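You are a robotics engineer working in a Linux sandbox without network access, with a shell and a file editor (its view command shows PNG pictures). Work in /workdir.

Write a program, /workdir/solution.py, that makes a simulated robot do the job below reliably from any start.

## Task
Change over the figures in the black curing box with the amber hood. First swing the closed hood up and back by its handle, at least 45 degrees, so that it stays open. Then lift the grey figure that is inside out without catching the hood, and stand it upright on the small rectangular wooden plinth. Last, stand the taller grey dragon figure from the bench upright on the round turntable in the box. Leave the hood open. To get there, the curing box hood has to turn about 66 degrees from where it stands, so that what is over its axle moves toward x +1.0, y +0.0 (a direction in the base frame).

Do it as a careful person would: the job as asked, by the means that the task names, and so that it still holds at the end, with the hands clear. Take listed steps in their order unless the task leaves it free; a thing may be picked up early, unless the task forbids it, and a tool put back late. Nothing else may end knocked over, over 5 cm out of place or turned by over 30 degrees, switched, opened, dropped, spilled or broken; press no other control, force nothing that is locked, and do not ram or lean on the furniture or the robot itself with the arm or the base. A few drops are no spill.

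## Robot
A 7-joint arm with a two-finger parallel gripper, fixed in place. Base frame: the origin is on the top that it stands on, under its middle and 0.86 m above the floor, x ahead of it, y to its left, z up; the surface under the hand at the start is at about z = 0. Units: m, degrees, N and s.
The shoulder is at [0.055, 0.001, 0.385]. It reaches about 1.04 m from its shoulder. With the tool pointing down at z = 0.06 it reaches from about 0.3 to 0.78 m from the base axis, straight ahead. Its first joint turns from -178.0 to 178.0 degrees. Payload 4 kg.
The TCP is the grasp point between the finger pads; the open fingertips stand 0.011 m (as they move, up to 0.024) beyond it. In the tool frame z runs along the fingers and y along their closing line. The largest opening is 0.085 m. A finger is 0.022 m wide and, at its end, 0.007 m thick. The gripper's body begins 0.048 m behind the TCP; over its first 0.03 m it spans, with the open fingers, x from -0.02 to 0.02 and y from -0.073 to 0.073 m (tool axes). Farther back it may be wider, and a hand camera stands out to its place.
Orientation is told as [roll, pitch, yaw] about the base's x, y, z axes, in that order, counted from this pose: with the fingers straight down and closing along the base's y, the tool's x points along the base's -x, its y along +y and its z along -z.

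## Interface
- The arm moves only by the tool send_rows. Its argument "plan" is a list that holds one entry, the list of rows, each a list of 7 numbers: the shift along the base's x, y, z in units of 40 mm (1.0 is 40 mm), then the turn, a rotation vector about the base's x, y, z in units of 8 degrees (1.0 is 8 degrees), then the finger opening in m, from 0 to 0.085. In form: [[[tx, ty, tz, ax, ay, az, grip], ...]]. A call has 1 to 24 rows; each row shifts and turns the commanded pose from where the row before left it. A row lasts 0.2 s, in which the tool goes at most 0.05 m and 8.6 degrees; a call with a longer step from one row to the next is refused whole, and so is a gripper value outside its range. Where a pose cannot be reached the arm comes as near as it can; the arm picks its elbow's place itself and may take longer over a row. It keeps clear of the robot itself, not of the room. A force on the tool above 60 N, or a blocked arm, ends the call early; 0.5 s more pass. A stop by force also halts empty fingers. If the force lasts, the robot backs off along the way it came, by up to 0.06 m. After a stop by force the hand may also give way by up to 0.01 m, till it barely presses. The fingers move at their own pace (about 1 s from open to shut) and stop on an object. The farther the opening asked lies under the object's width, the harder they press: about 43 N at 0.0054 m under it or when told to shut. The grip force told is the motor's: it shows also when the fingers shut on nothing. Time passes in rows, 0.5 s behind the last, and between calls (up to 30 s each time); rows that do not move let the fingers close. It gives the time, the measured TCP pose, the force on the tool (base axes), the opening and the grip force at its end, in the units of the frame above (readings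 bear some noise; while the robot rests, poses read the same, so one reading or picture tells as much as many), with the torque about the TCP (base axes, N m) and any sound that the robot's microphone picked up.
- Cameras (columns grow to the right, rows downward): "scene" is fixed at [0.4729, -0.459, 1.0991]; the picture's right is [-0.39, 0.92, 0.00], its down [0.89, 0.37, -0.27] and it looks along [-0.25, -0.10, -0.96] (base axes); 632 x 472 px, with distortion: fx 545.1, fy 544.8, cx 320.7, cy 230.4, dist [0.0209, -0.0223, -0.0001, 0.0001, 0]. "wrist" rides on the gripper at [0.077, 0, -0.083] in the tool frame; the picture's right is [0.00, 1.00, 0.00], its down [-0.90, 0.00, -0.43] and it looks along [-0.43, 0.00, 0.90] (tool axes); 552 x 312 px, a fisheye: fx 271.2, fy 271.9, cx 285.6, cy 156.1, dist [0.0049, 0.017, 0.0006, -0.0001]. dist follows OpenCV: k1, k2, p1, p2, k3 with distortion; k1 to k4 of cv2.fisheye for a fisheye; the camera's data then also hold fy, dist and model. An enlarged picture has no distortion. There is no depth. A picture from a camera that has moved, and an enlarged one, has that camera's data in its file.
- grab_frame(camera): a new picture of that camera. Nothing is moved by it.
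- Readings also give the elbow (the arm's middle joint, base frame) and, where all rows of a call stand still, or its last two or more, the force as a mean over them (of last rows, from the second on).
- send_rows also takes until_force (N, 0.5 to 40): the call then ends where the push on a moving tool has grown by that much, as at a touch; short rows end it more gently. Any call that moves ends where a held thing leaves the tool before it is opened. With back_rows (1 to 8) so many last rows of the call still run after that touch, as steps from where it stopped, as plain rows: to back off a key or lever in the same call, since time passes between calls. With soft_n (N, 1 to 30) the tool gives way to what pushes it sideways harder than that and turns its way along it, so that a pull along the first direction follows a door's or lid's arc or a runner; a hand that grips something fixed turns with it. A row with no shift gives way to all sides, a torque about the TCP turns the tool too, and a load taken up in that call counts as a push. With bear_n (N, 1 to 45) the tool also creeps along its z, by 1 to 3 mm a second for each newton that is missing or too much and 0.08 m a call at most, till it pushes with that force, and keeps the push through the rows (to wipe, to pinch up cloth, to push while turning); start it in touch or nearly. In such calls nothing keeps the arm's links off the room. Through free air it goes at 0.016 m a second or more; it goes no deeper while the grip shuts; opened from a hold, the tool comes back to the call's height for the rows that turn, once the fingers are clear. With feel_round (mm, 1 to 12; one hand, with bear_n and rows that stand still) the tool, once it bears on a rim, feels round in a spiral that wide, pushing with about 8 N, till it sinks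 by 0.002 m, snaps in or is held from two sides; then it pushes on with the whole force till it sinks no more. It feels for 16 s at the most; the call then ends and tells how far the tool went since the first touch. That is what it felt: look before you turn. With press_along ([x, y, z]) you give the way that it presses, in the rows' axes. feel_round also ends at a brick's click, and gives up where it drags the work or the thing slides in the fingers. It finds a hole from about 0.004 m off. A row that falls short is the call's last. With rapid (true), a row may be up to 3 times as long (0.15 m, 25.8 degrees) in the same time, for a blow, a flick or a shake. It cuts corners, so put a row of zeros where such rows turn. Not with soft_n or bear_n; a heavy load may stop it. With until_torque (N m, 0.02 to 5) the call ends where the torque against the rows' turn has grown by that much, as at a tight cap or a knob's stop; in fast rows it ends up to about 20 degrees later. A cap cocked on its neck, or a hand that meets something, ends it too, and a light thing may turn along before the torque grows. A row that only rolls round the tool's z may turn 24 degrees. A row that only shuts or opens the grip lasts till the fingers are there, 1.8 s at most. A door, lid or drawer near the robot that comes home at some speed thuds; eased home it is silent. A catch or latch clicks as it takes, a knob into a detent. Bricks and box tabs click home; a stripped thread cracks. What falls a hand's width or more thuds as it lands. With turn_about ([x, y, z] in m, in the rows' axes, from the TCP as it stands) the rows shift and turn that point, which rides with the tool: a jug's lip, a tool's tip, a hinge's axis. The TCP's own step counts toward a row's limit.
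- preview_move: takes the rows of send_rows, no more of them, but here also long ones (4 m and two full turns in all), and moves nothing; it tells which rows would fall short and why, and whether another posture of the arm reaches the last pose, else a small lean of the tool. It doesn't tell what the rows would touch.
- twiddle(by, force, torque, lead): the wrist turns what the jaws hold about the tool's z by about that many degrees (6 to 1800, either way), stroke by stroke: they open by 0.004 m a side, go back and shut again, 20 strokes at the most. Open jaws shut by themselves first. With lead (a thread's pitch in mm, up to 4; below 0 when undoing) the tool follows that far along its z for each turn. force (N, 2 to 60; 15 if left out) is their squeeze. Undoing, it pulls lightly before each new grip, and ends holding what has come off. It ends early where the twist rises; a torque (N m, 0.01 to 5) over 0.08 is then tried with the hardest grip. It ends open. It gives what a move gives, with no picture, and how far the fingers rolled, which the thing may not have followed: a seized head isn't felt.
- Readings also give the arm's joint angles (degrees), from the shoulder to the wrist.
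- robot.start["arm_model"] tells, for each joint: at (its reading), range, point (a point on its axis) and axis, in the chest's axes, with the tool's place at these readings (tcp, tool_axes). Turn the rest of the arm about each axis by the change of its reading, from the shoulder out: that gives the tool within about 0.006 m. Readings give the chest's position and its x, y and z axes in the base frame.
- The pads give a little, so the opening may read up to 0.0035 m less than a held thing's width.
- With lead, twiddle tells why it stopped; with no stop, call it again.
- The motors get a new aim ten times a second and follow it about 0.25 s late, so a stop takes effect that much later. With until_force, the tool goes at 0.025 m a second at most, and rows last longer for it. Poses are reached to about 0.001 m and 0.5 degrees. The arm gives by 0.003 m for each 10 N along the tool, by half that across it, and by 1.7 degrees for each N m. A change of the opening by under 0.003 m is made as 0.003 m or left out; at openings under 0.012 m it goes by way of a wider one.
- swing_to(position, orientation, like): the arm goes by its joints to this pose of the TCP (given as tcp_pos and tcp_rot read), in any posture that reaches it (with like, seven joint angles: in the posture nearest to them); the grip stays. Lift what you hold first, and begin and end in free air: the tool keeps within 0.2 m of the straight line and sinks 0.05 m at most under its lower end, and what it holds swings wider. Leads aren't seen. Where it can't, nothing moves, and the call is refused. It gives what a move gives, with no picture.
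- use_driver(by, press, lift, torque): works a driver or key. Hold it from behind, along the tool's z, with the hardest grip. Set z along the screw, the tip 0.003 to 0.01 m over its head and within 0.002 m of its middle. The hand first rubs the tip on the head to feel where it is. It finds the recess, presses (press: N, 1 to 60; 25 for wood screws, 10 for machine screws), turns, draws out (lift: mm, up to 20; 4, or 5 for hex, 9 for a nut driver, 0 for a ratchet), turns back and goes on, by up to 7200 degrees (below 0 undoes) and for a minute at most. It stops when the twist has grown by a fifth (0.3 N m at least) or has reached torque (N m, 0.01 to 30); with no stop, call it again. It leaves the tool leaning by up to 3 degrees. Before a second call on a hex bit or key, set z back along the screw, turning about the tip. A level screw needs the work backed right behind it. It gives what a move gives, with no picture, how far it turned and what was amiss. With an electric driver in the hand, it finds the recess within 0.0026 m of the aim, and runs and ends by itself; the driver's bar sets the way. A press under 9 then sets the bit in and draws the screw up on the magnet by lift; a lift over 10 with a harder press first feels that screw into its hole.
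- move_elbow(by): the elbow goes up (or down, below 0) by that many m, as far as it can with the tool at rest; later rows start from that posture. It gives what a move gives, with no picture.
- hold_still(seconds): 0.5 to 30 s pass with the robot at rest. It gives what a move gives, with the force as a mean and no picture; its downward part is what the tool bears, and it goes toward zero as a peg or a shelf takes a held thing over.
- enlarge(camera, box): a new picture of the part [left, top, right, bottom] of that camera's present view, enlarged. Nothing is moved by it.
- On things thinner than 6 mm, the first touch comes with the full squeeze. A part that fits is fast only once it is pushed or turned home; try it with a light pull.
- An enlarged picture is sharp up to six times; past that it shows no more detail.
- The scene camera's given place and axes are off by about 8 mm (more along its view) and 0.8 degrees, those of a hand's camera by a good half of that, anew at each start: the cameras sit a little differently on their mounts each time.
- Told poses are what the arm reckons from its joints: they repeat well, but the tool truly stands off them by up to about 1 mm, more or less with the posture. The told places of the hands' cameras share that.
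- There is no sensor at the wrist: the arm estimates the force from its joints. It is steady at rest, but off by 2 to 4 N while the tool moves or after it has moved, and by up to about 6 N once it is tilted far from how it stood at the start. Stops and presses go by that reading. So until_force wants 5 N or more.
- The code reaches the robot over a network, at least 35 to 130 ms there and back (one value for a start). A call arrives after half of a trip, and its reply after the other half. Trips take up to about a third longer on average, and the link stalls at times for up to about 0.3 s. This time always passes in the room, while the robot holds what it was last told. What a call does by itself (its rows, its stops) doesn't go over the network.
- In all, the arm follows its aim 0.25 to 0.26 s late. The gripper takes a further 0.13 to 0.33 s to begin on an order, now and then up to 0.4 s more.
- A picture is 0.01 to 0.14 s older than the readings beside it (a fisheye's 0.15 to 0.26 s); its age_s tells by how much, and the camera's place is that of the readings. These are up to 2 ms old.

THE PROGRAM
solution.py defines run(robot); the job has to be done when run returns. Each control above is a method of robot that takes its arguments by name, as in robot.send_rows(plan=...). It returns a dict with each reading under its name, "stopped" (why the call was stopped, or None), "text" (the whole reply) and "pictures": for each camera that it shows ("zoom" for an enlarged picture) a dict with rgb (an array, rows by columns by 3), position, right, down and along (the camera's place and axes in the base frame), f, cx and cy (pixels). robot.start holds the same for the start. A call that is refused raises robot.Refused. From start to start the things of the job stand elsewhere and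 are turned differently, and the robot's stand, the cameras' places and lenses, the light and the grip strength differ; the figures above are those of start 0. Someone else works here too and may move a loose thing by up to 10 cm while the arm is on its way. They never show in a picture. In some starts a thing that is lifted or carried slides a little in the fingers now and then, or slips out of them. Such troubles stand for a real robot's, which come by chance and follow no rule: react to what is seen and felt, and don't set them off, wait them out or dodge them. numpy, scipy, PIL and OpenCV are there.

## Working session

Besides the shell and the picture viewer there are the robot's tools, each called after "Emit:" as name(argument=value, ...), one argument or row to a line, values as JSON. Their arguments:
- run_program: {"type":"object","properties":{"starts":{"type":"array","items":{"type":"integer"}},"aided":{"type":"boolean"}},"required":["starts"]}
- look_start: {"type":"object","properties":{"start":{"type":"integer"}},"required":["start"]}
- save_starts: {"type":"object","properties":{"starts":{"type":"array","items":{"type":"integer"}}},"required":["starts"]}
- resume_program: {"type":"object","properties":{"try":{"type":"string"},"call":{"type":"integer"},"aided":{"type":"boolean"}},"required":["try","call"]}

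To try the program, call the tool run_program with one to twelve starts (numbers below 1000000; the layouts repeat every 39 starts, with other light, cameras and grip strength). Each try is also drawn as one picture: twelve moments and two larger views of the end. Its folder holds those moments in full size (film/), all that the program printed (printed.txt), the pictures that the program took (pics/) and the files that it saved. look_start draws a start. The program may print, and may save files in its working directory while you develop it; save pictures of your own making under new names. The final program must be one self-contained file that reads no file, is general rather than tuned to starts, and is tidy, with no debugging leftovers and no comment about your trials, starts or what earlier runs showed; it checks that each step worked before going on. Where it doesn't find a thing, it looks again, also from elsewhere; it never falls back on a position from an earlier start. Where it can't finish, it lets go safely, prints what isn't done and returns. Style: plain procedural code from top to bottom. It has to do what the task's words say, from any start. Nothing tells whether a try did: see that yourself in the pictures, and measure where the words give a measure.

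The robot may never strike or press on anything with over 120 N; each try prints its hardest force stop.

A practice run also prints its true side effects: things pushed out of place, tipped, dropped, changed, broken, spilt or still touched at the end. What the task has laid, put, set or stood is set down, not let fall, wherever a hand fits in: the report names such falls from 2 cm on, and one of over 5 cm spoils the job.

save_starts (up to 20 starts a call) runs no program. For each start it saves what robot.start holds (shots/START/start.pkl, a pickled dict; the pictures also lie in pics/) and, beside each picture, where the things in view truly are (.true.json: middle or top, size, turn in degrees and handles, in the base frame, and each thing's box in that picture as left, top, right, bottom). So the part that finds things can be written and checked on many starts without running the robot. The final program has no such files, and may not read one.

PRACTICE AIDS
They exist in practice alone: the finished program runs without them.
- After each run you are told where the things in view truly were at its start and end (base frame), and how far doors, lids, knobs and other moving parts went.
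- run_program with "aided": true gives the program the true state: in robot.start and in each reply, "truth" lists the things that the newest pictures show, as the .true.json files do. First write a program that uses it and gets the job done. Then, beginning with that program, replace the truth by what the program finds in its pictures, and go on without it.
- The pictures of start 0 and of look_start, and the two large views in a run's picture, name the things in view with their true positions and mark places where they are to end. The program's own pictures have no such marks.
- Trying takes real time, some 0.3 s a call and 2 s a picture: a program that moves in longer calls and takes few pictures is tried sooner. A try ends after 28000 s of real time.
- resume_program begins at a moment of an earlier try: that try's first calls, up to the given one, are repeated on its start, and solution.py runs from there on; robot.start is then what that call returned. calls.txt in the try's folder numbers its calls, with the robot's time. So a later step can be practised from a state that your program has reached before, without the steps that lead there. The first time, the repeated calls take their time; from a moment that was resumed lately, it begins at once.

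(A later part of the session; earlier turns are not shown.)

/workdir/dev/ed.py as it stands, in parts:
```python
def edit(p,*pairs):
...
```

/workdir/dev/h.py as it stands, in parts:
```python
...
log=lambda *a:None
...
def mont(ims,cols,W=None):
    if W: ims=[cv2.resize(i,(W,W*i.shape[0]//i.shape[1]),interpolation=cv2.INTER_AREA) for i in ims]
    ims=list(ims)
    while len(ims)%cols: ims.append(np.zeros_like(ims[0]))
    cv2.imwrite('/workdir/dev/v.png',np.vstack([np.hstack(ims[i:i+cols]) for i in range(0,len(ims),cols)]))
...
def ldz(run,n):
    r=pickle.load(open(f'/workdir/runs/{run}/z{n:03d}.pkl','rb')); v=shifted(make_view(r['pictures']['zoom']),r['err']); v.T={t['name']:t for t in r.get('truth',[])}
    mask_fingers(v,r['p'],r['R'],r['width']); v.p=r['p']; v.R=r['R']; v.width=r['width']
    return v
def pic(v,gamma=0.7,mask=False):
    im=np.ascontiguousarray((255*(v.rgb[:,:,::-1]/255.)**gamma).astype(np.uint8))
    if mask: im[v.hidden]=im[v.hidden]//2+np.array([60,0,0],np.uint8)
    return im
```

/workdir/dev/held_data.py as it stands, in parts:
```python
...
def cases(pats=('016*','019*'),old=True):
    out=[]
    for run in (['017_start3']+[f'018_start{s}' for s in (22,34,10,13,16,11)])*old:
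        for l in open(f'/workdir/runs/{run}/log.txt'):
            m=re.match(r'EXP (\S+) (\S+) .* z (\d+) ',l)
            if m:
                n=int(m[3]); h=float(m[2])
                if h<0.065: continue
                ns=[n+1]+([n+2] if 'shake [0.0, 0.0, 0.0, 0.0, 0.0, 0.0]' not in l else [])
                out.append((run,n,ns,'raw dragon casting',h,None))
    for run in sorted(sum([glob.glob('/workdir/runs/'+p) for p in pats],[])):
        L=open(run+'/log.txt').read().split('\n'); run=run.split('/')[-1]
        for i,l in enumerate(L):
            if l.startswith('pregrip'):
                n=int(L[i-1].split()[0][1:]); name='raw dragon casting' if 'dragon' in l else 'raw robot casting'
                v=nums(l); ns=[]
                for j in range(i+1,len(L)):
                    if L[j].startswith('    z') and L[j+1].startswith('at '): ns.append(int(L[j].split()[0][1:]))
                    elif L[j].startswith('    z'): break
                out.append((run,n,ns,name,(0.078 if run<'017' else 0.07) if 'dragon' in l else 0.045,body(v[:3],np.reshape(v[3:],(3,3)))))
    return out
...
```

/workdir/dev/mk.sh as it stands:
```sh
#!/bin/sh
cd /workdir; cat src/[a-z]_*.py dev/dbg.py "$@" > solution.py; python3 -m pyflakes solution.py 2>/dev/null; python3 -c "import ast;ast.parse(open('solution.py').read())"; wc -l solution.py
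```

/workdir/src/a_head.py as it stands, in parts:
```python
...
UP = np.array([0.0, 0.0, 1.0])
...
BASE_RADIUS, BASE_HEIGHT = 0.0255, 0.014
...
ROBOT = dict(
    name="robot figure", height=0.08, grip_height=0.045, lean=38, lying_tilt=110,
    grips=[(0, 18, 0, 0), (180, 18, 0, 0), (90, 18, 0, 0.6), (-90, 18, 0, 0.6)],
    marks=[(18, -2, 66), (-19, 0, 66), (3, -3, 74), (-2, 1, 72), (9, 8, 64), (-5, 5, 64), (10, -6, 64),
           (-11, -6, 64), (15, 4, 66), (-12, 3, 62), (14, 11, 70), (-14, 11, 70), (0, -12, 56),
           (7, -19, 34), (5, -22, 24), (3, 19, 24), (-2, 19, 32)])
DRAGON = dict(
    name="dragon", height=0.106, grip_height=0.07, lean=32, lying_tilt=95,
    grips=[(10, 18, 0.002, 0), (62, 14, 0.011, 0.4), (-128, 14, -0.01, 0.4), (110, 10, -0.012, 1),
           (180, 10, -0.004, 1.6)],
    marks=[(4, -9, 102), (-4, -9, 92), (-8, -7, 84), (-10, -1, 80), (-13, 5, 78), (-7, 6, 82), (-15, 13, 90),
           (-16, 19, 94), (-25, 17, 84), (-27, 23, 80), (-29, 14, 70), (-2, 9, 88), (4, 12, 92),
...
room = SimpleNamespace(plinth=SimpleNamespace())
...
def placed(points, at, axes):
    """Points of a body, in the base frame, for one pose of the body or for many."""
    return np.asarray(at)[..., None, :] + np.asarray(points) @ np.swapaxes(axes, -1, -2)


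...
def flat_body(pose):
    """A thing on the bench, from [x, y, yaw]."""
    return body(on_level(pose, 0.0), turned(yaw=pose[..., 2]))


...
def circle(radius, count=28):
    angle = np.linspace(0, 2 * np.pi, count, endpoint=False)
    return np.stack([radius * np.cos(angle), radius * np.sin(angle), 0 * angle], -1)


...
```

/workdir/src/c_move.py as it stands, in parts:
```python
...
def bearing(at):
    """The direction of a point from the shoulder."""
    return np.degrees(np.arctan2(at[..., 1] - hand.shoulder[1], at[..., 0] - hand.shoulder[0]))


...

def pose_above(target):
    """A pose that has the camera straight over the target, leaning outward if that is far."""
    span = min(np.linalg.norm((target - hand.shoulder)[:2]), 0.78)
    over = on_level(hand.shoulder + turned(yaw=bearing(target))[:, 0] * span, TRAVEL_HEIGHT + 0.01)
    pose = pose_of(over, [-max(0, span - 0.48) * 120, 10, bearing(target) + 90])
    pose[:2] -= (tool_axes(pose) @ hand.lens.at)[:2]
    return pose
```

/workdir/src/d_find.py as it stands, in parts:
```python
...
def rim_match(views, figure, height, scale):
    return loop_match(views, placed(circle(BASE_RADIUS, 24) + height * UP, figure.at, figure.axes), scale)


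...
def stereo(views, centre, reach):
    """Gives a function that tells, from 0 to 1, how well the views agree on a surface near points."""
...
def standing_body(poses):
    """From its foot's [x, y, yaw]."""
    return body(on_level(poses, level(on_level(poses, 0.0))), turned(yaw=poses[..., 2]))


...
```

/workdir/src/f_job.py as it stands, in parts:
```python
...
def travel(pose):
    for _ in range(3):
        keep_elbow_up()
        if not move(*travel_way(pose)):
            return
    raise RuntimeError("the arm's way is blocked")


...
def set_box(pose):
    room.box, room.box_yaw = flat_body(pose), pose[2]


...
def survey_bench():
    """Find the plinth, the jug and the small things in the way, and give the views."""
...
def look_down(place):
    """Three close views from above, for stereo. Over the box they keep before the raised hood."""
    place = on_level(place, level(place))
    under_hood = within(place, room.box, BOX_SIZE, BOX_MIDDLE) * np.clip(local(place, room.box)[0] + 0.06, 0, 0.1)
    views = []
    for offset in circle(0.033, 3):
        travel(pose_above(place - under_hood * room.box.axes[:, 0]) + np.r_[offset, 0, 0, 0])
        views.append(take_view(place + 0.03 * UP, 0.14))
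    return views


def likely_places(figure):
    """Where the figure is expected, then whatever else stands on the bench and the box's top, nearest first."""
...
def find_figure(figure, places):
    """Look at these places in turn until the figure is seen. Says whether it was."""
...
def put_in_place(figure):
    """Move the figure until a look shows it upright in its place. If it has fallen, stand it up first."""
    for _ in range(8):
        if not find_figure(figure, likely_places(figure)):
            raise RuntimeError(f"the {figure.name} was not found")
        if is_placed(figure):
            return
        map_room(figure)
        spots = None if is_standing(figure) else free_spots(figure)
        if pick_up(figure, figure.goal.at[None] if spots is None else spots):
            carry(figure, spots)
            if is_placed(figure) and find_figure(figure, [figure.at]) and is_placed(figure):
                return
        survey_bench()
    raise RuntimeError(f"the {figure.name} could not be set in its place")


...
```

```bash
cd /workdir; grep -n "z0[3-5]\|fit dragon\|touch" runs/025_start12/log.txt | cut -c1-200 | head -60; grep -h "fit dragon \[0.46" runs/02*/log.txt
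```

```text
24:fit dragon [0.279, -0.505, 289.2] 0.77 1.39
49:touch 0 0.0627
56:    z030 call 104 t 141.8
57:    z031 call 107 t 144.7 tt -90.0
58:    z032 call 110 t 147.3 tt -90.0
61:    z033 call 113 t 152.0
62:    z034 call 116 t 154.3
63:    z035 call 119 t 156.6
65:fit dragon [0.279, -0.505, 286.95] 0.76 1.4
67:    z036 call 124 t 164.3
69:    z037 call 127 t 168.8
72:    z038 call 130 t 172.0 d [0.278, -0.504, 0.053] yaw -72.0 tilt 0 foot 0.0
74:    z039 call 133 t 174.2 d [0.278, -0.504, 0.064] yaw -72.0 tilt 0 foot 0.011
78:    z040 call 138 t 185.3 d [0.386, -0.582, 0.111] yaw -142.0 tilt 6 foot 0.056 tt -90.0
83:    z041 call 142 t 192.1 d [0.465, -0.69, 0.116] yaw -145.0 tilt 5 foot 0.059 tt -90.0
87:touch 2 0.0475
88:    z042 call 148 t 204.7
89:    z043 call 151 t 207.0 tt -92.0
90:    z044 call 154 t 209.1 tt -92.0
92:fit dragon [0.468, -0.691, 216.45] 0.39 0.88
94:    z045 call 157 t 216.1 tt -92.0
95:    z046 call 160 t 219.2
96:    z047 call 163 t 222.4 tt -92.0
97:    z048 call 166 t 224.8 tt -92.0
101:    z049 call 170 t 232.2
102:    z050 call 173 t 234.3 tt -92.0
103:    z051 call 176 t 236.7 tt -92.0
105:fit dragon [0.468, -0.691, 218.25] 0.4 0.89
107:    z052 call 179 t 241.2 tt -92.0
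108:    z053 call 182 t 243.2 tt -92.0
109:    z054 call 185 t 245.4 tt -92.0
111:fit dragon [0.335, -0.746, 59.7] 0.29 0.48
113:    z055 call 188 t 251.7 tt -92.0
114:    z056 call 191 t 253.8 tt -92.0
115:    z057 call 194 t 255.9 tt -92.0
117:fit dragon [0.314, -0.695, 270.0] 0.3 0.47
119:    z058 call 197 t 261.1
120:    z059 call 200 t 263.4
123:fit dragon [0.377, -0.475, 147.75] 0.41 0.57
129:fit dragon [0.303, -0.701, 147.3] 0.37 0.57
134:fit dragon [0.377, -0.497, 195.0] 0.51 0.63
140:fit dragon [0.262, -0.703, 149.25] 0.34 0.52
146:fit dragon [0.215, -0.874, 228.3] 0.18 0.56
151:fit dragon [0.212, -0.924, 315.0] 0.09 0.43
156:fit dragon [0.4, -0.435, 88.95] 0.36 0.46
161:fit dragon [0.4, -0.951, 282.45] 0.19 0.34
166:fit dragon [0.304, -1.157, 74.25] 0.15 0.31
171:fit dragon [0.185, -1.046, 84.0] 0.3 0.91
176:fit dragon [0.002, -0.847, 277.5] 0.05 0.36
181:fit dragon [0.003, -0.847, 285.0] 0.08 0.35
fit dragon [0.464, -0.638, 229.2] 0.55 1.06
fit dragon [0.464, -0.645, -11.25] 0.56 0.86
fit dragon [0.463, -0.687, -10.2] 0.62 0.93
fit dragon [0.468, -0.691, 216.45] 0.39 0.88
fit dragon [0.468, -0.691, 218.25] 0.4 0.89
fit dragon [0.465, -0.687, 214.5] 0.47 0.95
fit dragon [0.463, -0.634, 112.05] 0.54 0.89
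fit dragon [0.467, -0.641, 66.45] 0.46 0.86
```

```bash
cd /workdir; cat > dev/t30.py <<'E'
exec(open('/workdir/dev/h.py').read())
ims=[pic(ldz('025_start12',n)) for n in (42,43,44)]+[pic(ldz('025_start12',n)) for n in (33,34,35)]
print(ims[0].shape)
mont(ims,3,520)
E
python3 dev/t30.py
```

```text
(552, 552, 3)
```

View /workdir/dev/v.png

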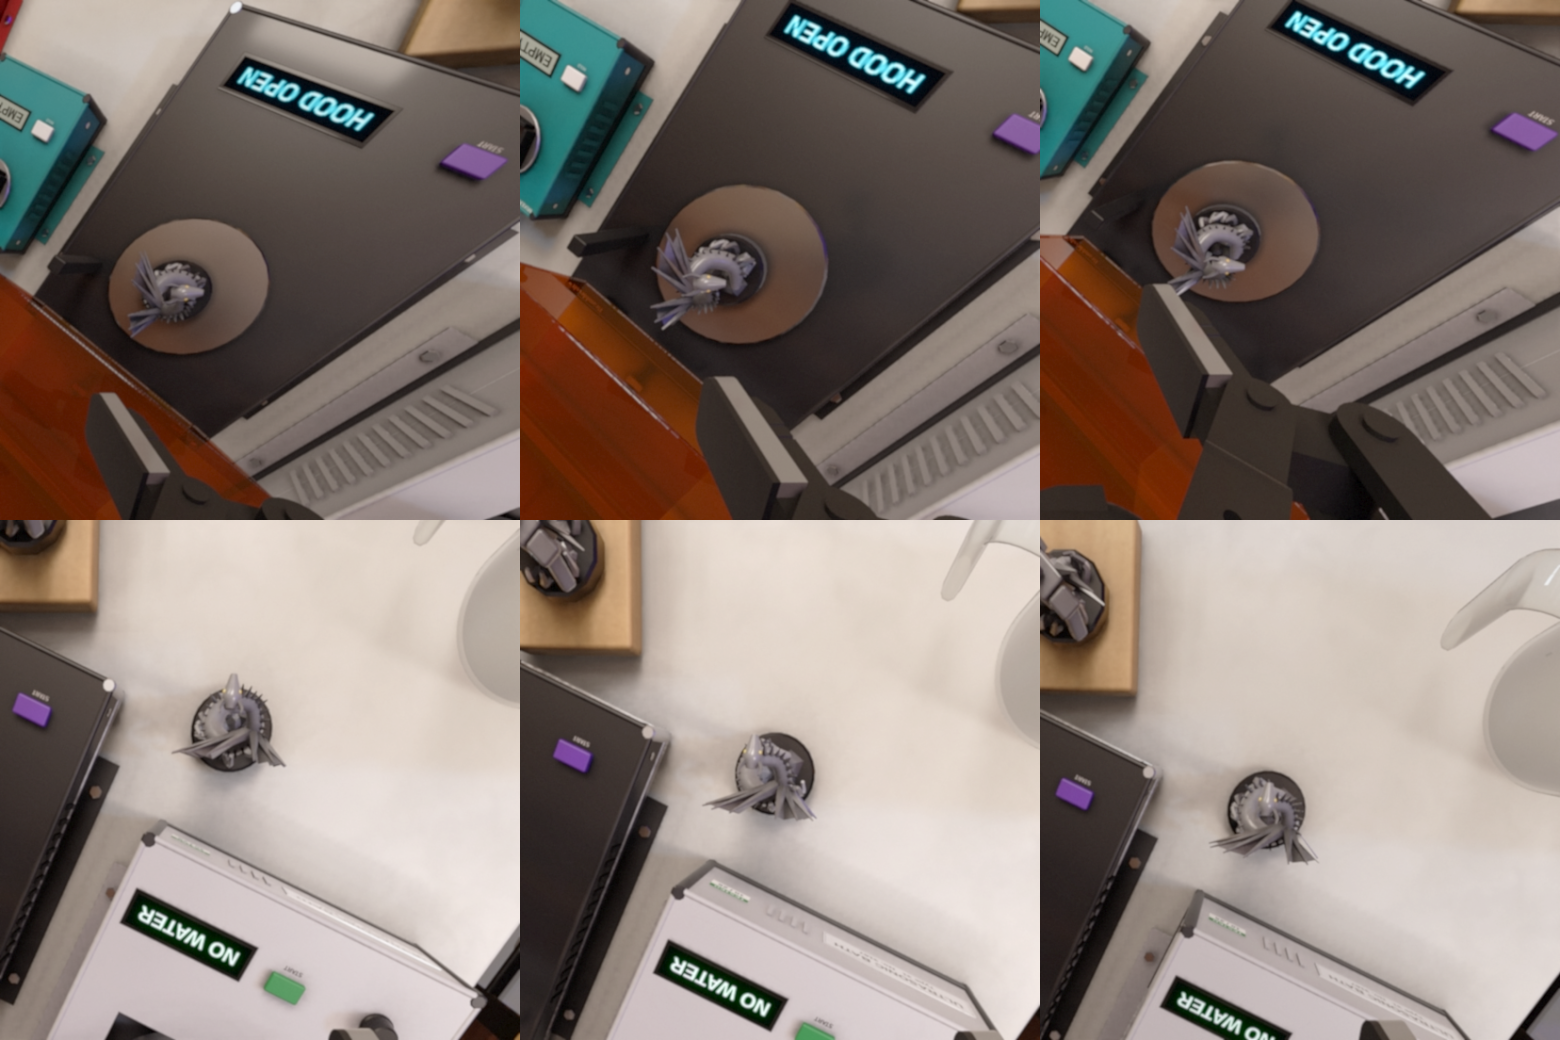

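```bash
cd /workdir; sed -n 1,40p dev/held_data.py; cat > dev/t31.py <<'E'
exec(open('/workdir/dev/h.py').read())
import re,os
def setup(run):
    L=open(f'/workdir/runs/{run}/log.txt').read().split('\n')
    box=[l for l in L if l.startswith('box')][-1]; pose=np.array(eval(box[4:box.index(']')+1])); set_box(pose)
    return L
room.figures=[SimpleNamespace(**ROBOT,at=np.array([9,9,9.]),axes=np.eye(3)),SimpleNamespace(**DRAGON,at=np.array([9,9,9.]),axes=np.eye(3))]
vars(room.plinth).update(vars(flat_body(np.array([5.,5,0]))))
for run in sorted(os.listdir('/workdir/runs')):
    if run<'020' or not os.path.exists(f'/workdir/runs/{run}/log.txt'): continue
    try: L=setup(run)
    except Exception as e: continue
    zs=[]
    for l in L:
        if l.startswith('    z'): zs.append(int(l[5:8]))
        m=re.match(r'fit (dragon|robot figure) (\[.*\]) ([-0-9.]+) ([-0-9.]+)',l)
        if m:
            pose=np.array(eval(m[2]))
            if np.linalg.norm(pose[:2]-room.box.at[:2])>0.04: continue
            fig=room.figures[m[1]=='dragon']
            views=[ldz(run,n) for n in zs[-3:]]
            ag=stereo(views,pose,0.06); th=standing_body(pose)
            beside = np.concatenate([circle(0.045, 8) + 0.04 * UP, circle(0.045, 8) + 0.07 * UP, circle(0.012, 4) + (fig.height + 0.025) * UP])
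            on=ag(placed(np.array(fig.marks)/1000,th.at,th.axes),0.0012); off=ag(placed(beside,th.at,th.axes),0.0012)
            print(run,m[1][:3],pose,m[3],m[4],'on %.2f off %.2f'%(on.mean(),off.mean()),'rim %.2f'%rim_match(views,th,BASE_HEIGHT,0.0012),(on*10).astype(int) if m[1]=='dragon' else '')
E
python3 dev/t31.py
```

```text
from h import *
import re
def nums(l): return [float(x) for x in re.findall(r'-?\d+\.\d+',l)]
def cases(pats=('016*','019*'),old=True):
    out=[]
    for run in (['017_start3']+[f'018_start{s}' for s in (22,34,10,13,16,11)])*old:
        for l in open(f'/workdir/runs/{run}/log.txt'):
            m=re.match(r'EXP (\S+) (\S+) .* z (\d+) ',l)
            if m:
                n=int(m[3]); h=float(m[2])
                if h<0.065: continue
                ns=[n+1]+([n+2] if 'shake [0.0, 0.0, 0.0, 0.0, 0.0, 0.0]' not in l else [])
                out.append((run,n,ns,'raw dragon casting',h,None))
    for run in sorted(sum([glob.glob('/workdir/runs/'+p) for p in pats],[])):
        L=open(run+'/log.txt').read().split('\n'); run=run.split('/')[-1]
        for i,l in enumerate(L):
            if l.startswith('pregrip'):
                n=int(L[i-1].split()[0][1:]); name='raw dragon casting' if 'dragon' in l else 'raw robot casting'
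                v=nums(l); ns=[]
                for j in range(i+1,len(L)):
                    if L[j].startswith('    z') and L[j+1].startswith('at '): ns.append(int(L[j].split()[0][1:]))
                    elif L[j].startswith('    z'): break
                out.append((run,n,ns,name,(0.078 if run<'017' else 0.07) if 'dragon' in l else 0.045,body(v[:3],np.reshape(v[3:],(3,3)))))
    return out
def set_room(run):
    L=open(f'/workdir/runs/{run}/log.txt').read().split('\n')
    b=[l for l in L if l.startswith('box')]; set_box(np.array(nums(b[0])[:3]) if b else np.array([2.,2,0]))
    p=[l for l in L if l.startswith('plinth')]; vars(room.plinth).update(vars(flat_body(np.array(nums(p[0])[:2]+[0] if p else [3.,3,0]))))
    hand.shoulder=np.array([0.055,0,0.385])
def load(c):
    run,n,ns,name,h,b=c; set_room(run)
    ref=ldz(run,n); t=ref.T[name]
    if b is None: b=body(np.r_[t['centre'][:2],t['foot_top_z'][0]],turned(yaw=t['yaw']))
    F=SimpleNamespace(**{**(DRAGON if 'dragon' in name else ROBOT),'grip_height':h},at=b.at,axes=b.axes)
    vs=[]
    for k in ns:
        v=ldz(run,k); v.n=k
        if v.width>0.004 and name in v.T: v.t=v.T[name]; vs.append(v)
    return F,ref,vs
025_start0 rob [  0.472  -0.701 153.   ] 0.76 1.14 on 0.82 off 0.06 rim 0.38 
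025_start0 dra [  0.463  -0.687 -10.2  ] 0.62 0.93 on 0.65 off 0.04 rim 0.30 [9 8 9 9 8 8 8 6 7 4 8 9 8 1 0 0 1]
025_start12 rob [ 0.443 -0.691 69.   ] 0.76 1.16 on 0.83 off 0.07 rim 0.38 
025_start12 dra [  0.468  -0.691 216.45 ] 0.39 0.88 on 0.43 off 0.04 rim 0.50 [8 2 6 3 4 3 0 0 0 0 0 6 8 8 5 6 8]
025_start12 dra [  0.468  -0.691 218.25 ] 0.4 0.89 on 0.45 off 0.05 rim 0.49 [9 4 6 4 2 6 0 0 0 0 0 6 8 8 3 7 8]
025_start14 rob [  0.45   -0.677 240.   ] 0.75 1.12 on 0.80 off 0.05 rim 0.37 
025_start14 dra [  0.465  -0.687 214.5  ] 0.47 0.95 on 0.49 off 0.02 rim 0.48 [9 2 4 3 7 6 6 0 0 0 0 8 8 8 2 6 9]
025_start15 rob [  0.475  -0.65  245.55 ] 0.71 1.04 on 0.77 off 0.06 rim 0.34 
025_start15 dra [  0.463  -0.634 112.05 ] 0.54 0.89 on 0.58 off 0.04 rim 0.34 [5 6 8 9 7 8 7 1 3 0 1 8 6 3 3 7 7]
025_start2 rob [ 0.461 -0.714 -4.95 ] 0.75 1.06 on 0.82 off 0.08 rim 0.31 
025_start2 dra [ 0.457 -0.688 40.95 ] 0.59 0.97 on 0.66 off 0.07 rim 0.39 [9 9 9 9 7 6 9 8 1 0 4 8 8 5 9 2 2]
025_start3 rob [  0.481  -0.628 178.05 ] 0.54 0.89 on 0.56 off 0.02 rim 0.34 
025_start3 dra [ 0.467 -0.641 66.45 ] 0.46 0.86 on 0.50 off 0.04 rim 0.40 [7 8 8 9 6 6 7 8 2 2 0 3 2 0 1 0 7]
```

```bash
cd /workdir; cat dev/ed.py; cat > /tmp/e.py <<'E'
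import sys; sys.path.insert(0,'/workdir/dev')
from ed import edit
edit('c_move.py',
 ('''def pose_above(target):
    """A pose that has the camera straight over the target, leaning outward if that is far."""''',
  '''def pose_above(target, pitch):
    """A pose that has the camera straight over the target, leaning outward if that is far."""'''),
 ('* 120, 10, bearing(target) + 90])','* 120, pitch, bearing(target) + 90])'))
edit('f_job.py',
 ('''        travel(pose_above(place - under_hood * room.box.axes[:, 0]) + np.r_[offset, 0, 0, 0])''',
  '''        over = pose_above(place - under_hood * room.box.axes[:, 0], 10 - 200 * under_hood)
        travel(over + np.r_[offset, 0, 0, 0])'''),
 ('''    for _ in range(8):
        if not find_figure(figure, likely_places(figure)):
            raise RuntimeError(f"the {figure.name} was not found")
''','''    for _ in range(8):
        if not find_figure(figure, likely_places(figure)):
            survey_bench()
            if not find_figure(figure, likely_places(figure)):
                raise RuntimeError(f"the {figure.name} was not found")
'''))
E
python3 /tmp/e.py; dev/mk.sh
```

```text
def edit(p,*pairs):
    p='/workdir/src/'+p; s=open(p).read()
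    for a,b in pairs:
        if isinstance(a,tuple):
            i=s.index(a[0]); j=s.index(a[1],i) if a[1] else len(s); s=s[:i]+b+s[j:]
        else:
            assert s.count(a)==1,(p,a,s.count(a)); s=s.replace(a,b)
    open(p,'w').write(s)
1240 solution.py
```

Emit:
run_program(
  starts=[43,45,46,47,56,57,58,59],
  aided=true,
)

```text
start 43: the program ran to its end; ended at 234 s after 179 calls; force stops 0; side effects: none; picture: runs/026_start43/film.png
truly, at the start (base frame, m): curing box hood middle [0.464, -0.64, 0.125], turned to -0.0 degrees (shut 0.0, open 85.0); statue plinth middle [0.048, -0.518, 0.013], turned -76.0 degrees; raw dragon casting middle [0.26, -0.5, 0.053], turned 160.0 degrees; water jug middle [0.145, -0.33, 0.073], turned -90.0 degrees
truly, at the end (base frame, m): curing box hood middle [0.606, -0.64, 0.157], turned to 72.5 degrees (shut 0.0, open 85.0); raw robot casting middle [0.048, -0.517, 0.061], turned -173.0 degrees; statue plinth middle [0.048, -0.518, 0.013], turned -76.0 degrees; raw dragon casting middle [0.467, -0.638, 0.101], turned -1.0 degrees; curing box turntable top top [0.465, -0.64, 0.048], turned -99.0 degrees; water jug middle [0.145, -0.33, 0.073], turned -90.0 degrees; curing box start button middle [0.32, -0.57, 0.043], slid to -0.0 (shut 0.0, open 0.002); ultrasonic bath start button middle [0.392, -0.365, 0.103], slid to -0.0 (shut 0.0, open 0.002); ultrasonic bath time knob middle [0.39, -0.31, 0.109], turned to 0.0 degrees (shut 0.0, open 60.0); bright paint pot middle [0.22, -0.77, 0.023], turned 0.0 degrees; cleaning tank middle [0.52, -0.37, 0.118], turned 0.0 degrees; curing box turntable middle [0.465, -0.64, 0.045], turned to 8.6 degrees (shut 0.0, open 360.0)
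truly, parts that move: curing box hood turns from 0 (shut) to 85 (open) degrees: -0 at the start, -0 to 74.1 on the way, 72.5 at the end; ultrasonic bath start button slides from 0 (shut) to 2 (open) mm: -0 at the start, -0 to -0 on the way, -0 at the end; ultrasonic bath time knob turns from 0 (shut) to 60 (open) degrees: 0 at the start, 0 to 0 on the way, 0 at the end; curing box start button slides from 0 (shut) to 2 (open) mm: -0 at the start, -0 to -0 on the way, -0 at the end; paint mixer shake button slides from 0 (shut) to 2 (open) mm: -0 at the start, -0 to -0 on the way, -0 at the end; badge press lever turns from 0 (shut) to 35 (open) degrees: -0 at the start, -0 to -0 on the way, -0 at the end; paint mixer spinning cup turns from 0 (shut) to 360 (open) degrees: 0 at the start, 0 to 0 on the way, 0 at the end; badge press ram slides from 0 (shut) to 87 (open) mm: -0 at the start, -0 to -0 on the way, -0 at the end

start 45: the program ran to its end; ended at 239 s after 177 calls; force stops 0; side effects: none; picture: runs/026_start45/film.png
truly, at the start (base frame, m): curing box hood middle [0.464, -0.64, 0.125], turned to -0.0 degrees (shut 0.0, open 85.0); statue plinth middle [0.05, -0.57, 0.013], turned -93.0 degrees; raw dragon casting middle [0.258, -0.459, 0.053], turned 101.0 degrees; water jug middle [0.145, -0.33, 0.073], turned -90.0 degrees
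truly, at the end (base frame, m): curing box hood middle [0.607, -0.64, 0.157], turned to 72.9 degrees (shut 0.0, open 85.0); raw robot casting middle [0.046, -0.572, 0.061], turned -8.0 degrees; statue plinth middle [0.05, -0.57, 0.013], turned -93.0 degrees; raw dragon casting middle [0.464, -0.64, 0.101], turned 0.0 degrees; curing box turntable top top [0.465, -0.64, 0.048], turned -103.0 degrees; water jug middle [0.145, -0.33, 0.073], turned -90.0 degrees; curing box start button middle [0.32, -0.57, 0.043], slid to -0.0 (shut 0.0, open 0.002); ultrasonic bath start button middle [0.392, -0.365, 0.103], slid to -0.0 (shut 0.0, open 0.002); ultrasonic bath time knob middle [0.39, -0.31, 0.109], turned to 0.0 degrees (shut 0.0, open 60.0); bright paint pot middle [0.244, -0.77, 0.023], turned 0.0 degrees; cleaning tank middle [0.52, -0.37, 0.118], turned 0.0 degrees; curing box turntable middle [0.465, -0.64, 0.045], turned to 12.6 degrees (shut 0.0, open 360.0); sponge middle [0.024, -0.77, 0.016]
truly, parts that move: curing box hood turns from 0 (shut) to 85 (open) degrees: -0 at the start, -0 to 74.4 on the way, 72.9 at the end; ultrasonic bath start button slides from 0 (shut) to 2 (open) mm: -0 at the start, -0 to -0 on the way, -0 at the end; ultrasonic bath time knob turns from 0 (shut) to 60 (open) degrees: 0 at the start, 0 to 0 on the way, 0 at the end; curing box start button slides from 0 (shut) to 2 (open) mm: -0 at the start, -0 to -0 on the way, -0 at the end; pickup winder wire spool turns from 0 (shut) to 360 (open) degrees: 0 at the start, 0 to 0 on the way, 0 at the end; paint mixer shake button slides from 0 (shut) to 2 (open) mm: -0 at the start, -0 to -0 on the way, -0 at the end; badge press lever turns from 0 (shut) to 35 (open) degrees: -0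 at the start, -0 to -0 on the way, -0 at the end; paint mixer spinning cup turns from 0 (shut) to 360 (open) degrees: 0 at the start, 0 to 0 on the way, 0 at the end

start 46: the program ran to its end; ended at 299 s after 226 calls; force stops 0; side effects: none; picture: runs/026_start46/film.png
truly, at the start (base frame, m): curing box hood middle [0.464, -0.64, 0.125], turned to -0.0 degrees (shut 0.0, open 85.0); statue plinth middle [0.034, -0.499, 0.013], turned -25.0 degrees; raw dragon casting middle [0.187, -0.496, 0.053], turned 1.0 degrees; water jug middle [0.145, -0.33, 0.073], turned -90.0 degrees
truly, at the end (base frame, m): curing box hood middle [0.603, -0.64, 0.158], turned to 71.1 degrees (shut 0.0, open 85.0); raw robot casting middle [0.034, -0.499, 0.061], turned 168.0 degrees; statue plinth middle [0.034, -0.499, 0.013], turned -25.0 degrees; raw dragon casting middle [0.462, -0.643, 0.101], turned 56.0 degrees; curing box turntable top top [0.465, -0.64, 0.048], turned -84.0 degrees; water jug middle [0.145, -0.33, 0.073], turned -90.0 degrees; curing box start button middle [0.32, -0.57, 0.043], slid to -0.0 (shut 0.0, open 0.002); ultrasonic bath start button middle [0.392, -0.365, 0.103], slid to -0.0 (shut 0.0, open 0.002); ultrasonic bath time knob middle [0.39, -0.31, 0.109], turned to 0.0 degrees (shut 0.0, open 60.0); bright paint pot middle [0.213, -0.77, 0.023], turned 0.0 degrees; cleaning tank middle [0.52, -0.37, 0.118], turned 0.0 degrees; curing box turntable middle [0.465, -0.64, 0.045], turned to -5.9 degrees (shut 0.0, open 360.0)
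truly, parts that move: curing box hood turns from 0 (shut) to 85 (open) degrees: -0 at the start, -0 to 73.2 on the way, 71.1 at the end; ultrasonic bath start button slides from 0 (shut) to 2 (open) mm: -0 at the start, -0 to -0 on the way, -0 at the end; ultrasonic bath time knob turns from 0 (shut) to 60 (open) degrees: 0 at the start, 0 to 0 on the way, 0 at the end; curing box start button slides from 0 (shut) to 2 (open) mm: -0 at the start, -0 to -0 on the way, -0 at the end; paint mixer shake button slides from 0 (shut) to 2 (open) mm: -0 at the start, -0 to -0 on the way, -0 at the end; badge press lever turns from 0 (shut) to 35 (open) degrees: -0 at the start, -0 to -0 on the way, -0 at the end; paint mixer spinning cup turns from 0 (shut) to 360 (open) degrees: 0 at the start, 0 to 0 on the way, 0 at the end; badge press ram slides from 0 (shut) to 87 (open) mm: -0 at the start, -0 to -0 on the way, -0 at the end

start 47: the program ran to its end; ended at 228 s after 173 calls; force stops 0; side effects: none; picture: runs/026_start47/film.png
truly, at the start (base frame, m): curing box hood middle [0.464, -0.69, 0.125], turned to -0.0 degrees (shut 0.0, open 85.0); statue plinth middle [0.03, -0.674, 0.013], turned -90.0 degrees; raw dragon casting middle [0.179, -0.789, 0.053], turned -16.0 degrees; water jug middle [0.145, -0.38, 0.073], turned -90.0 degrees
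truly, at the end (base frame, m): curing box hood middle [0.604, -0.69, 0.158], turned to 71.6 degrees (shut 0.0, open 85.0); raw robot casting middle [0.023, -0.673, 0.061], turned 153.0 degrees; statue plinth middle [0.03, -0.674, 0.013], turned -90.0 degrees; raw dragon casting middle [0.467, -0.69, 0.101], turned -21.0 degrees; curing box turntable top top [0.465, -0.69, 0.048], turned -92.0 degrees; water jug middle [0.145, -0.38, 0.073], turned -90.0 degrees; curing box start button middle [0.32, -0.62, 0.043], slid to -0.0 (shut 0.0, open 0.002); ultrasonic bath start button middle [0.392, -0.415, 0.103], slid to -0.0 (shut 0.0, open 0.002); ultrasonic bath time knob middle [0.39, -0.36, 0.109], turned to 0.0 degrees (shut 0.0, open 60.0); cleaning tank middle [0.52, -0.42, 0.118], turned 0.0 degrees; curing box turntable middle [0.465, -0.69, 0.045], turned to 1.8 degrees (shut 0.0, open 360.0)
truly, parts that move: curing box hood turns from 0 (shut) to 85 (open) degrees: -0 at the start, -0 to 73.4 on the way, 71.6 at the end; ultrasonic bath start button slides from 0 (shut) to 2 (open) mm: -0 at the start, -0 to -0 on the way, -0 at the end; ultrasonic bath time knob turns from 0 (shut) to 60 (open) degrees: 0 at the start, 0 to 0 on the way, 0 at the end; curing box start button slides from 0 (shut) to 2 (open) mm: -0 at the start, -0 to -0 on the way, -0 at the end; paint mixer shake button slides from 0 (shut) to 2 (open) mm: -0 at the start, -0 to -0 on the way, -0 at the end; badge press lever turns from 0 (shut) to 35 (open) degrees: -0 at the start, -0 to -0 on the way, -0 at the end; paint mixer spinning cup turns from 0 (shut) to 360 (open) degrees: 0 at the start, 0 to 0 on the way, 0 at the end; badge press ram slides from 0 (shut) to 87 (open)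 mm: -0 at the start, -0 to -0 on the way, -0 at the end

start 56: the program ran to its end; ended at 221 s after 170 calls; force stops 0; side effects: none; picture: runs/026_start56/film.png
truly, at the start (base frame, m): curing box hood middle [0.464, -0.69, 0.125], turned to -0.0 degrees (shut 0.0, open 85.0); statue plinth middle [0.22, -0.692, 0.013], turned -27.0 degrees; raw dragon casting middle [0.056, -0.621, 0.053], turned 36.0 degrees; water jug middle [0.145, -0.38, 0.073], turned -90.0 degrees
truly, at the end (base frame, m): curing box hood middle [0.603, -0.69, 0.158], turned to 71.1 degrees (shut 0.0, open 85.0); raw robot casting middle [0.213, -0.686, 0.061], turned -49.0 degrees; statue plinth middle [0.22, -0.692, 0.013], turned -27.0 degrees; raw dragon casting middle [0.465, -0.693, 0.101], turned 37.0 degrees; curing box turntable top top [0.465, -0.69, 0.048], turned -150.0 degrees; water jug middle [0.145, -0.38, 0.073], turned -90.0 degrees; curing box start button middle [0.32, -0.62, 0.043], slid to -0.0 (shut 0.0, open 0.002); ultrasonic bath start button middle [0.392, -0.415, 0.103], slid to -0.0 (shut 0.0, open 0.002); ultrasonic bath time knob middle [0.39, -0.36, 0.109], turned to 0.0 degrees (shut 0.0, open 60.0); bright paint pot middle [0.198, -0.82, 0.023], turned 0.0 degrees; cleaning tank middle [0.52, -0.42, 0.118], turned 0.0 degrees; curing box turntable middle [0.465, -0.69, 0.045], turned to 59.9 degrees (shut 0.0, open 360.0)
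truly, parts that move: curing box hood turns from 0 (shut) to 85 (open) degrees: -0 at the start, -0 to 73.1 on the way, 71.1 at the end; ultrasonic bath start button slides from 0 (shut) to 2 (open) mm: -0 at the start, -0 to -0 on the way, -0 at the end; ultrasonic bath time knob turns from 0 (shut) to 60 (open) degrees: 0 at the start, 0 to 0 on the way, 0 at the end; curing box start button slides from 0 (shut) to 2 (open) mm: -0 at the start, -0 to -0 on the way, -0 at the end; paint mixer shake button slides from 0 (shut) to 2 (open) mm: -0 at the start, -0 to -0 on the way, -0 at the end; badge press lever turns from 0 (shut) to 35 (open) degrees: -0 at the start, -0 to -0 on the way, -0 at the end; paint mixer spinning cup turns from 0 (shut) to 360 (open) degrees: 0 at the start, 0 to 0 on the way, 0 at the end; badge press ram slides from 0 (shut) to 87 (open) mm: -0 at the start, -0 to -0 on the way, -0 at the end

start 57: the program ran to its end; ended at 228 s after 177 calls; force stops 0; side effects: none; picture: runs/026_start57/film.png
truly, at the start (base frame, m): curing box hood middle [0.464, -0.64, 0.125], turned to -0.0 degrees (shut 0.0, open 85.0); statue plinth middle [0.016, -0.691, 0.013], turned 21.0 degrees; raw dragon casting middle [0.177, -0.784, 0.053], turned 170.0 degrees; ultrasonic bath time knob middle [0.39, -0.31, 0.109], turned to 0.0 degrees (shut 0.0, open 60.0); ultrasonic bath start button middle [0.392, -0.365, 0.103], slid to -0.0 (shut 0.0, open 0.002); resin casting manual middle [0.533, -0.014, 0.455], turned -90.0 degrees; cleaning tank middle [0.52, -0.37, 0.118], turned 0.0 degrees; bright paint pot middle [0.652, -0.449, 0.583], turned -104.0 degrees; turntable manual middle [0.54, 0.004, 0.455], turned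 -90.0 degrees; bright paint pot middle [0.652, -0.492, 0.583], turned -67.0 degrees; water jug middle [0.145, -0.33, 0.073], turned -90.0 degrees; drum tuning manual middle [0.537, 0.022, 0.455], turned -90.0 degrees; patch wiring manual middle [0.542, 0.04, 0.455], turned -90.0 degrees; room acoustics manual middle [0.532, 0.058, 0.455], turned -90.0 degrees; pickup winder zero button middle [0.325, -0.078, 0.063], slid to -0.0 (shut 0.0, open 0.002)
truly, at the end (base frame, m): curing box hood middle [0.607, -0.64, 0.157], turned to 72.9 degrees (shut 0.0, open 85.0); raw robot casting middle [0.015, -0.694, 0.061], turned -121.0 degrees; statue plinth middle [0.016, -0.691, 0.013], turned 21.0 degrees; raw dragon casting middle [0.466, -0.642, 0.101], turned -160.0 degrees; curing box turntable top top [0.465, -0.64, 0.048], turned -87.0 degrees; water jug middle [0.145, -0.33, 0.073], turned -90.0 degrees; curing box start button middle [0.32, -0.57, 0.043], slid to -0.0 (shut 0.0, open 0.002); ultrasonic bath start button middle [0.392, -0.365, 0.103], slid to -0.0 (shut 0.0, open 0.002); ultrasonic bath time knob middle [0.39, -0.31, 0.109], turned to 0.0 degrees (shut 0.0, open 60.0); cleaning tank middle [0.52, -0.37, 0.118], turned 0.0 degrees; curing box turntable middle [0.465, -0.64, 0.045], turned to -3.1 degrees (shut 0.0, open 360.0)
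truly, parts that move: curing box hood turns from 0 (shut) to 85 (open) degrees: -0 at the start, -0 to 74.7 on the way, 72.9 at the end; ultrasonic bath time knob turns from 0 (shut) to 60 (open) degrees: 0 at the start, 0 to 0 on the way, 0 at the end; ultrasonic bath start button slides from 0 (shut) to 2 (open) mm: -0 at the start, -0 to -0 on the way, -0 at the end; pickup winder zero button slides from 0 (shut) to 2 (open) mm: -0 at the start, -0 to -0 on the way, -0 at the end; curing box start button slides from 0 (shut) to 2 (open) mm: -0 at the start, -0 to -0 on the way, -0 at the end; pickup winder wire spool turns from 0 (shut) to 360 (open) degrees: 0 at the start, 0 to 0 on the way, 0 at the end; paint mixer shake button slides from 0 (shut) to 2 (open) mm: -0 at the start, -0 to -0 on the way, -0 at the end; badge press lever turns from 0 (shut) to 35 (open) degrees: -0 at the start, -0 to -0 on the way, -0 at the end

start 58: the program ran to its end; ended at 259 s after 195 calls; force stops 0; side effects: none; picture: runs/026_start58/film.png
truly, at the start (base frame, m): curing box hood middle [0.464, -0.64, 0.125], turned to -0.0 degrees (shut 0.0, open 85.0); statue plinth middle [0.124, -0.55, 0.013], turned 141.0 degrees; raw dragon casting middle [0.007, -0.704, 0.053], turned 66.0 degrees; water jug middle [0.145, -0.33, 0.073], turned -90.0 degrees
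truly, at the end (base frame, m): curing box hood middle [0.605, -0.64, 0.157], turned to 72.2 degrees (shut 0.0, open 85.0); raw robot casting middle [0.123, -0.549, 0.061], turned -4.0 degrees; statue plinth middle [0.124, -0.55, 0.013], turned 141.0 degrees; raw dragon casting middle [0.467, -0.639, 0.101], turned -135.0 degrees; curing box turntable top top [0.465, -0.64, 0.048], turned -92.0 degrees; water jug middle [0.145, -0.33, 0.073], turned -90.0 degrees; curing box start button middle [0.32, -0.57, 0.043], slid to -0.0 (shut 0.0, open 0.002); ultrasonic bath start button middle [0.392, -0.365, 0.103], slid to -0.0 (shut 0.0, open 0.002); cleaning tank middle [0.52, -0.37, 0.118], turned 0.0 degrees; curing box turntable middle [0.465, -0.64, 0.045], turned to 2.1 degrees (shut 0.0, open 360.0)
truly, parts that move: curing box hood turns from 0 (shut) to 85 (open) degrees: -0 at the start, -0 to 73.9 on the way, 72.2 at the end; ultrasonic bath start button slides from 0 (shut) to 2 (open) mm: -0 at the start, -0 to -0 on the way, -0 at the end; ultrasonic bath time knob turns from 0 (shut) to 60 (open) degrees: 0 at the start, 0 to 0 on the way, 0 at the end; curing box start button slides from 0 (shut) to 2 (open) mm: -0 at the start, -0 to -0 on the way, -0 at the end; paint mixer shake button slides from 0 (shut) to 2 (open) mm: -0 at the start, -0 to -0 on the way, -0 at the end; badge press lever turns from 0 (shut) to 35 (open) degrees: -0 at the start, -0 to -0 on the way, -0 at the end; paint mixer spinning cup turns from 0 (shut) to 360 (open) degrees: 0 at the start, 0 to 0 on the way, 0 at the end; badge press ram slides from 0 (shut) to 87 (open) mm: -0 at the start, -0 to -0 on the way, -0 at the end

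start 59: the program ran to its end; ended at 230 s after 174 calls; force stops 0; side effects: none; picture: runs/026_start59/film.png
truly, at the start (base frame, m): curing box hood middle [0.464, -0.64, 0.125], turned to -0.0 degrees (shut 0.0, open 85.0); statue plinth middle [0.051, -0.643, 0.013], turned -34.0 degrees; raw dragon casting middle [0.19, -0.568, 0.053], turned 24.0 degrees; resin casting manual middle [0.533, -0.014, 0.455], turned -90.0 degrees; turntable manual middle [0.54, 0.004, 0.455], turned -90.0 degrees; drum tuning manual middle [0.537, 0.022, 0.455], turned -90.0 degrees; patch wiring manual middle [0.542, 0.04, 0.455], turned -90.0 degrees; room acoustics manual middle [0.532, 0.058, 0.455], turned -90.0 degrees; ultrasonic bath time knob middle [0.39, -0.31, 0.109], turned to 0.0 degrees (shut 0.0, open 60.0); mic placement manual middle [0.532, 0.076, 0.455], turned -90.0 degrees; ultrasonic bath start button middle [0.392, -0.365, 0.103], slid to -0.0 (shut 0.0, open 0.002); valve data manual middle [0.541, 0.094, 0.455], turned -90.0 degrees; tape deck manual middle [0.537, 0.112, 0.455], turned -90.0 degrees; cleaning tank middle [0.52, -0.37, 0.118], turned 0.0 degrees; soldering station heat knob middle [0.433, 0.105, 0.245], turned to -0.0 degrees (shut 0.0, open 270.0)
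truly, at the end (base frame, m): curing box hood middle [0.606, -0.64, 0.157], turned to 72.6 degrees (shut 0.0, open 85.0); raw robot casting middle [0.051, -0.643, 0.061], turned -46.0 degrees; statue plinth middle [0.051, -0.643, 0.013], turned -34.0 degrees; raw dragon casting middle [0.465, -0.641, 0.101], turned 29.0 degrees; curing box turntable top top [0.465, -0.64, 0.048], turned -89.0 degrees; water jug middle [0.145, -0.33, 0.073], turned -90.0 degrees; curing box start button middle [0.32, -0.57, 0.043], slid to -0.0 (shut 0.0, open 0.002); ultrasonic bath start button middle [0.392, -0.365, 0.103], slid to -0.0 (shut 0.0, open 0.002); cleaning tank middle [0.52, -0.37, 0.118], turned 0.0 degrees; curing box turntable middle [0.465, -0.64, 0.045], turned to -0.9 degrees (shut 0.0, open 360.0)
truly, parts that move: curing box hood turns from 0 (shut) to 85 (open) degrees: -0 at the start, -0 to 74.7 on the way, 72.6 at the end; ultrasonic bath time knob turns from 0 (shut) to 60 (open) degrees: 0 at the start, 0 to 0 on the way, 0 at the end; ultrasonic bath start button slides from 0 (shut) to 2 (open) mm: -0 at the start, -0 to -0 on the way, -0 at the end; soldering station heat knob turns from 0 (shut) to 270 (open) degrees: -0 at the start, -0 to -0 on the way, -0 at the end; curing box start button slides from 0 (shut) to 2 (open) mm: -0 at the start, -0 to -0 on the way, -0 at the end; paint mixer shake button slides from 0 (shut) to 2 (open) mm: -0 at the start, -0 to -0 on the way, -0 at the end; badge press lever turns from 0 (shut) to 35 (open) degrees: -0 at the start, -0 to -0 on the way, -0 at the end; paint mixer spinning cup turns from 0 (shut) to 360 (open) degrees: 0 at the start, 0 to 0 on the way, 0 at the end
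```

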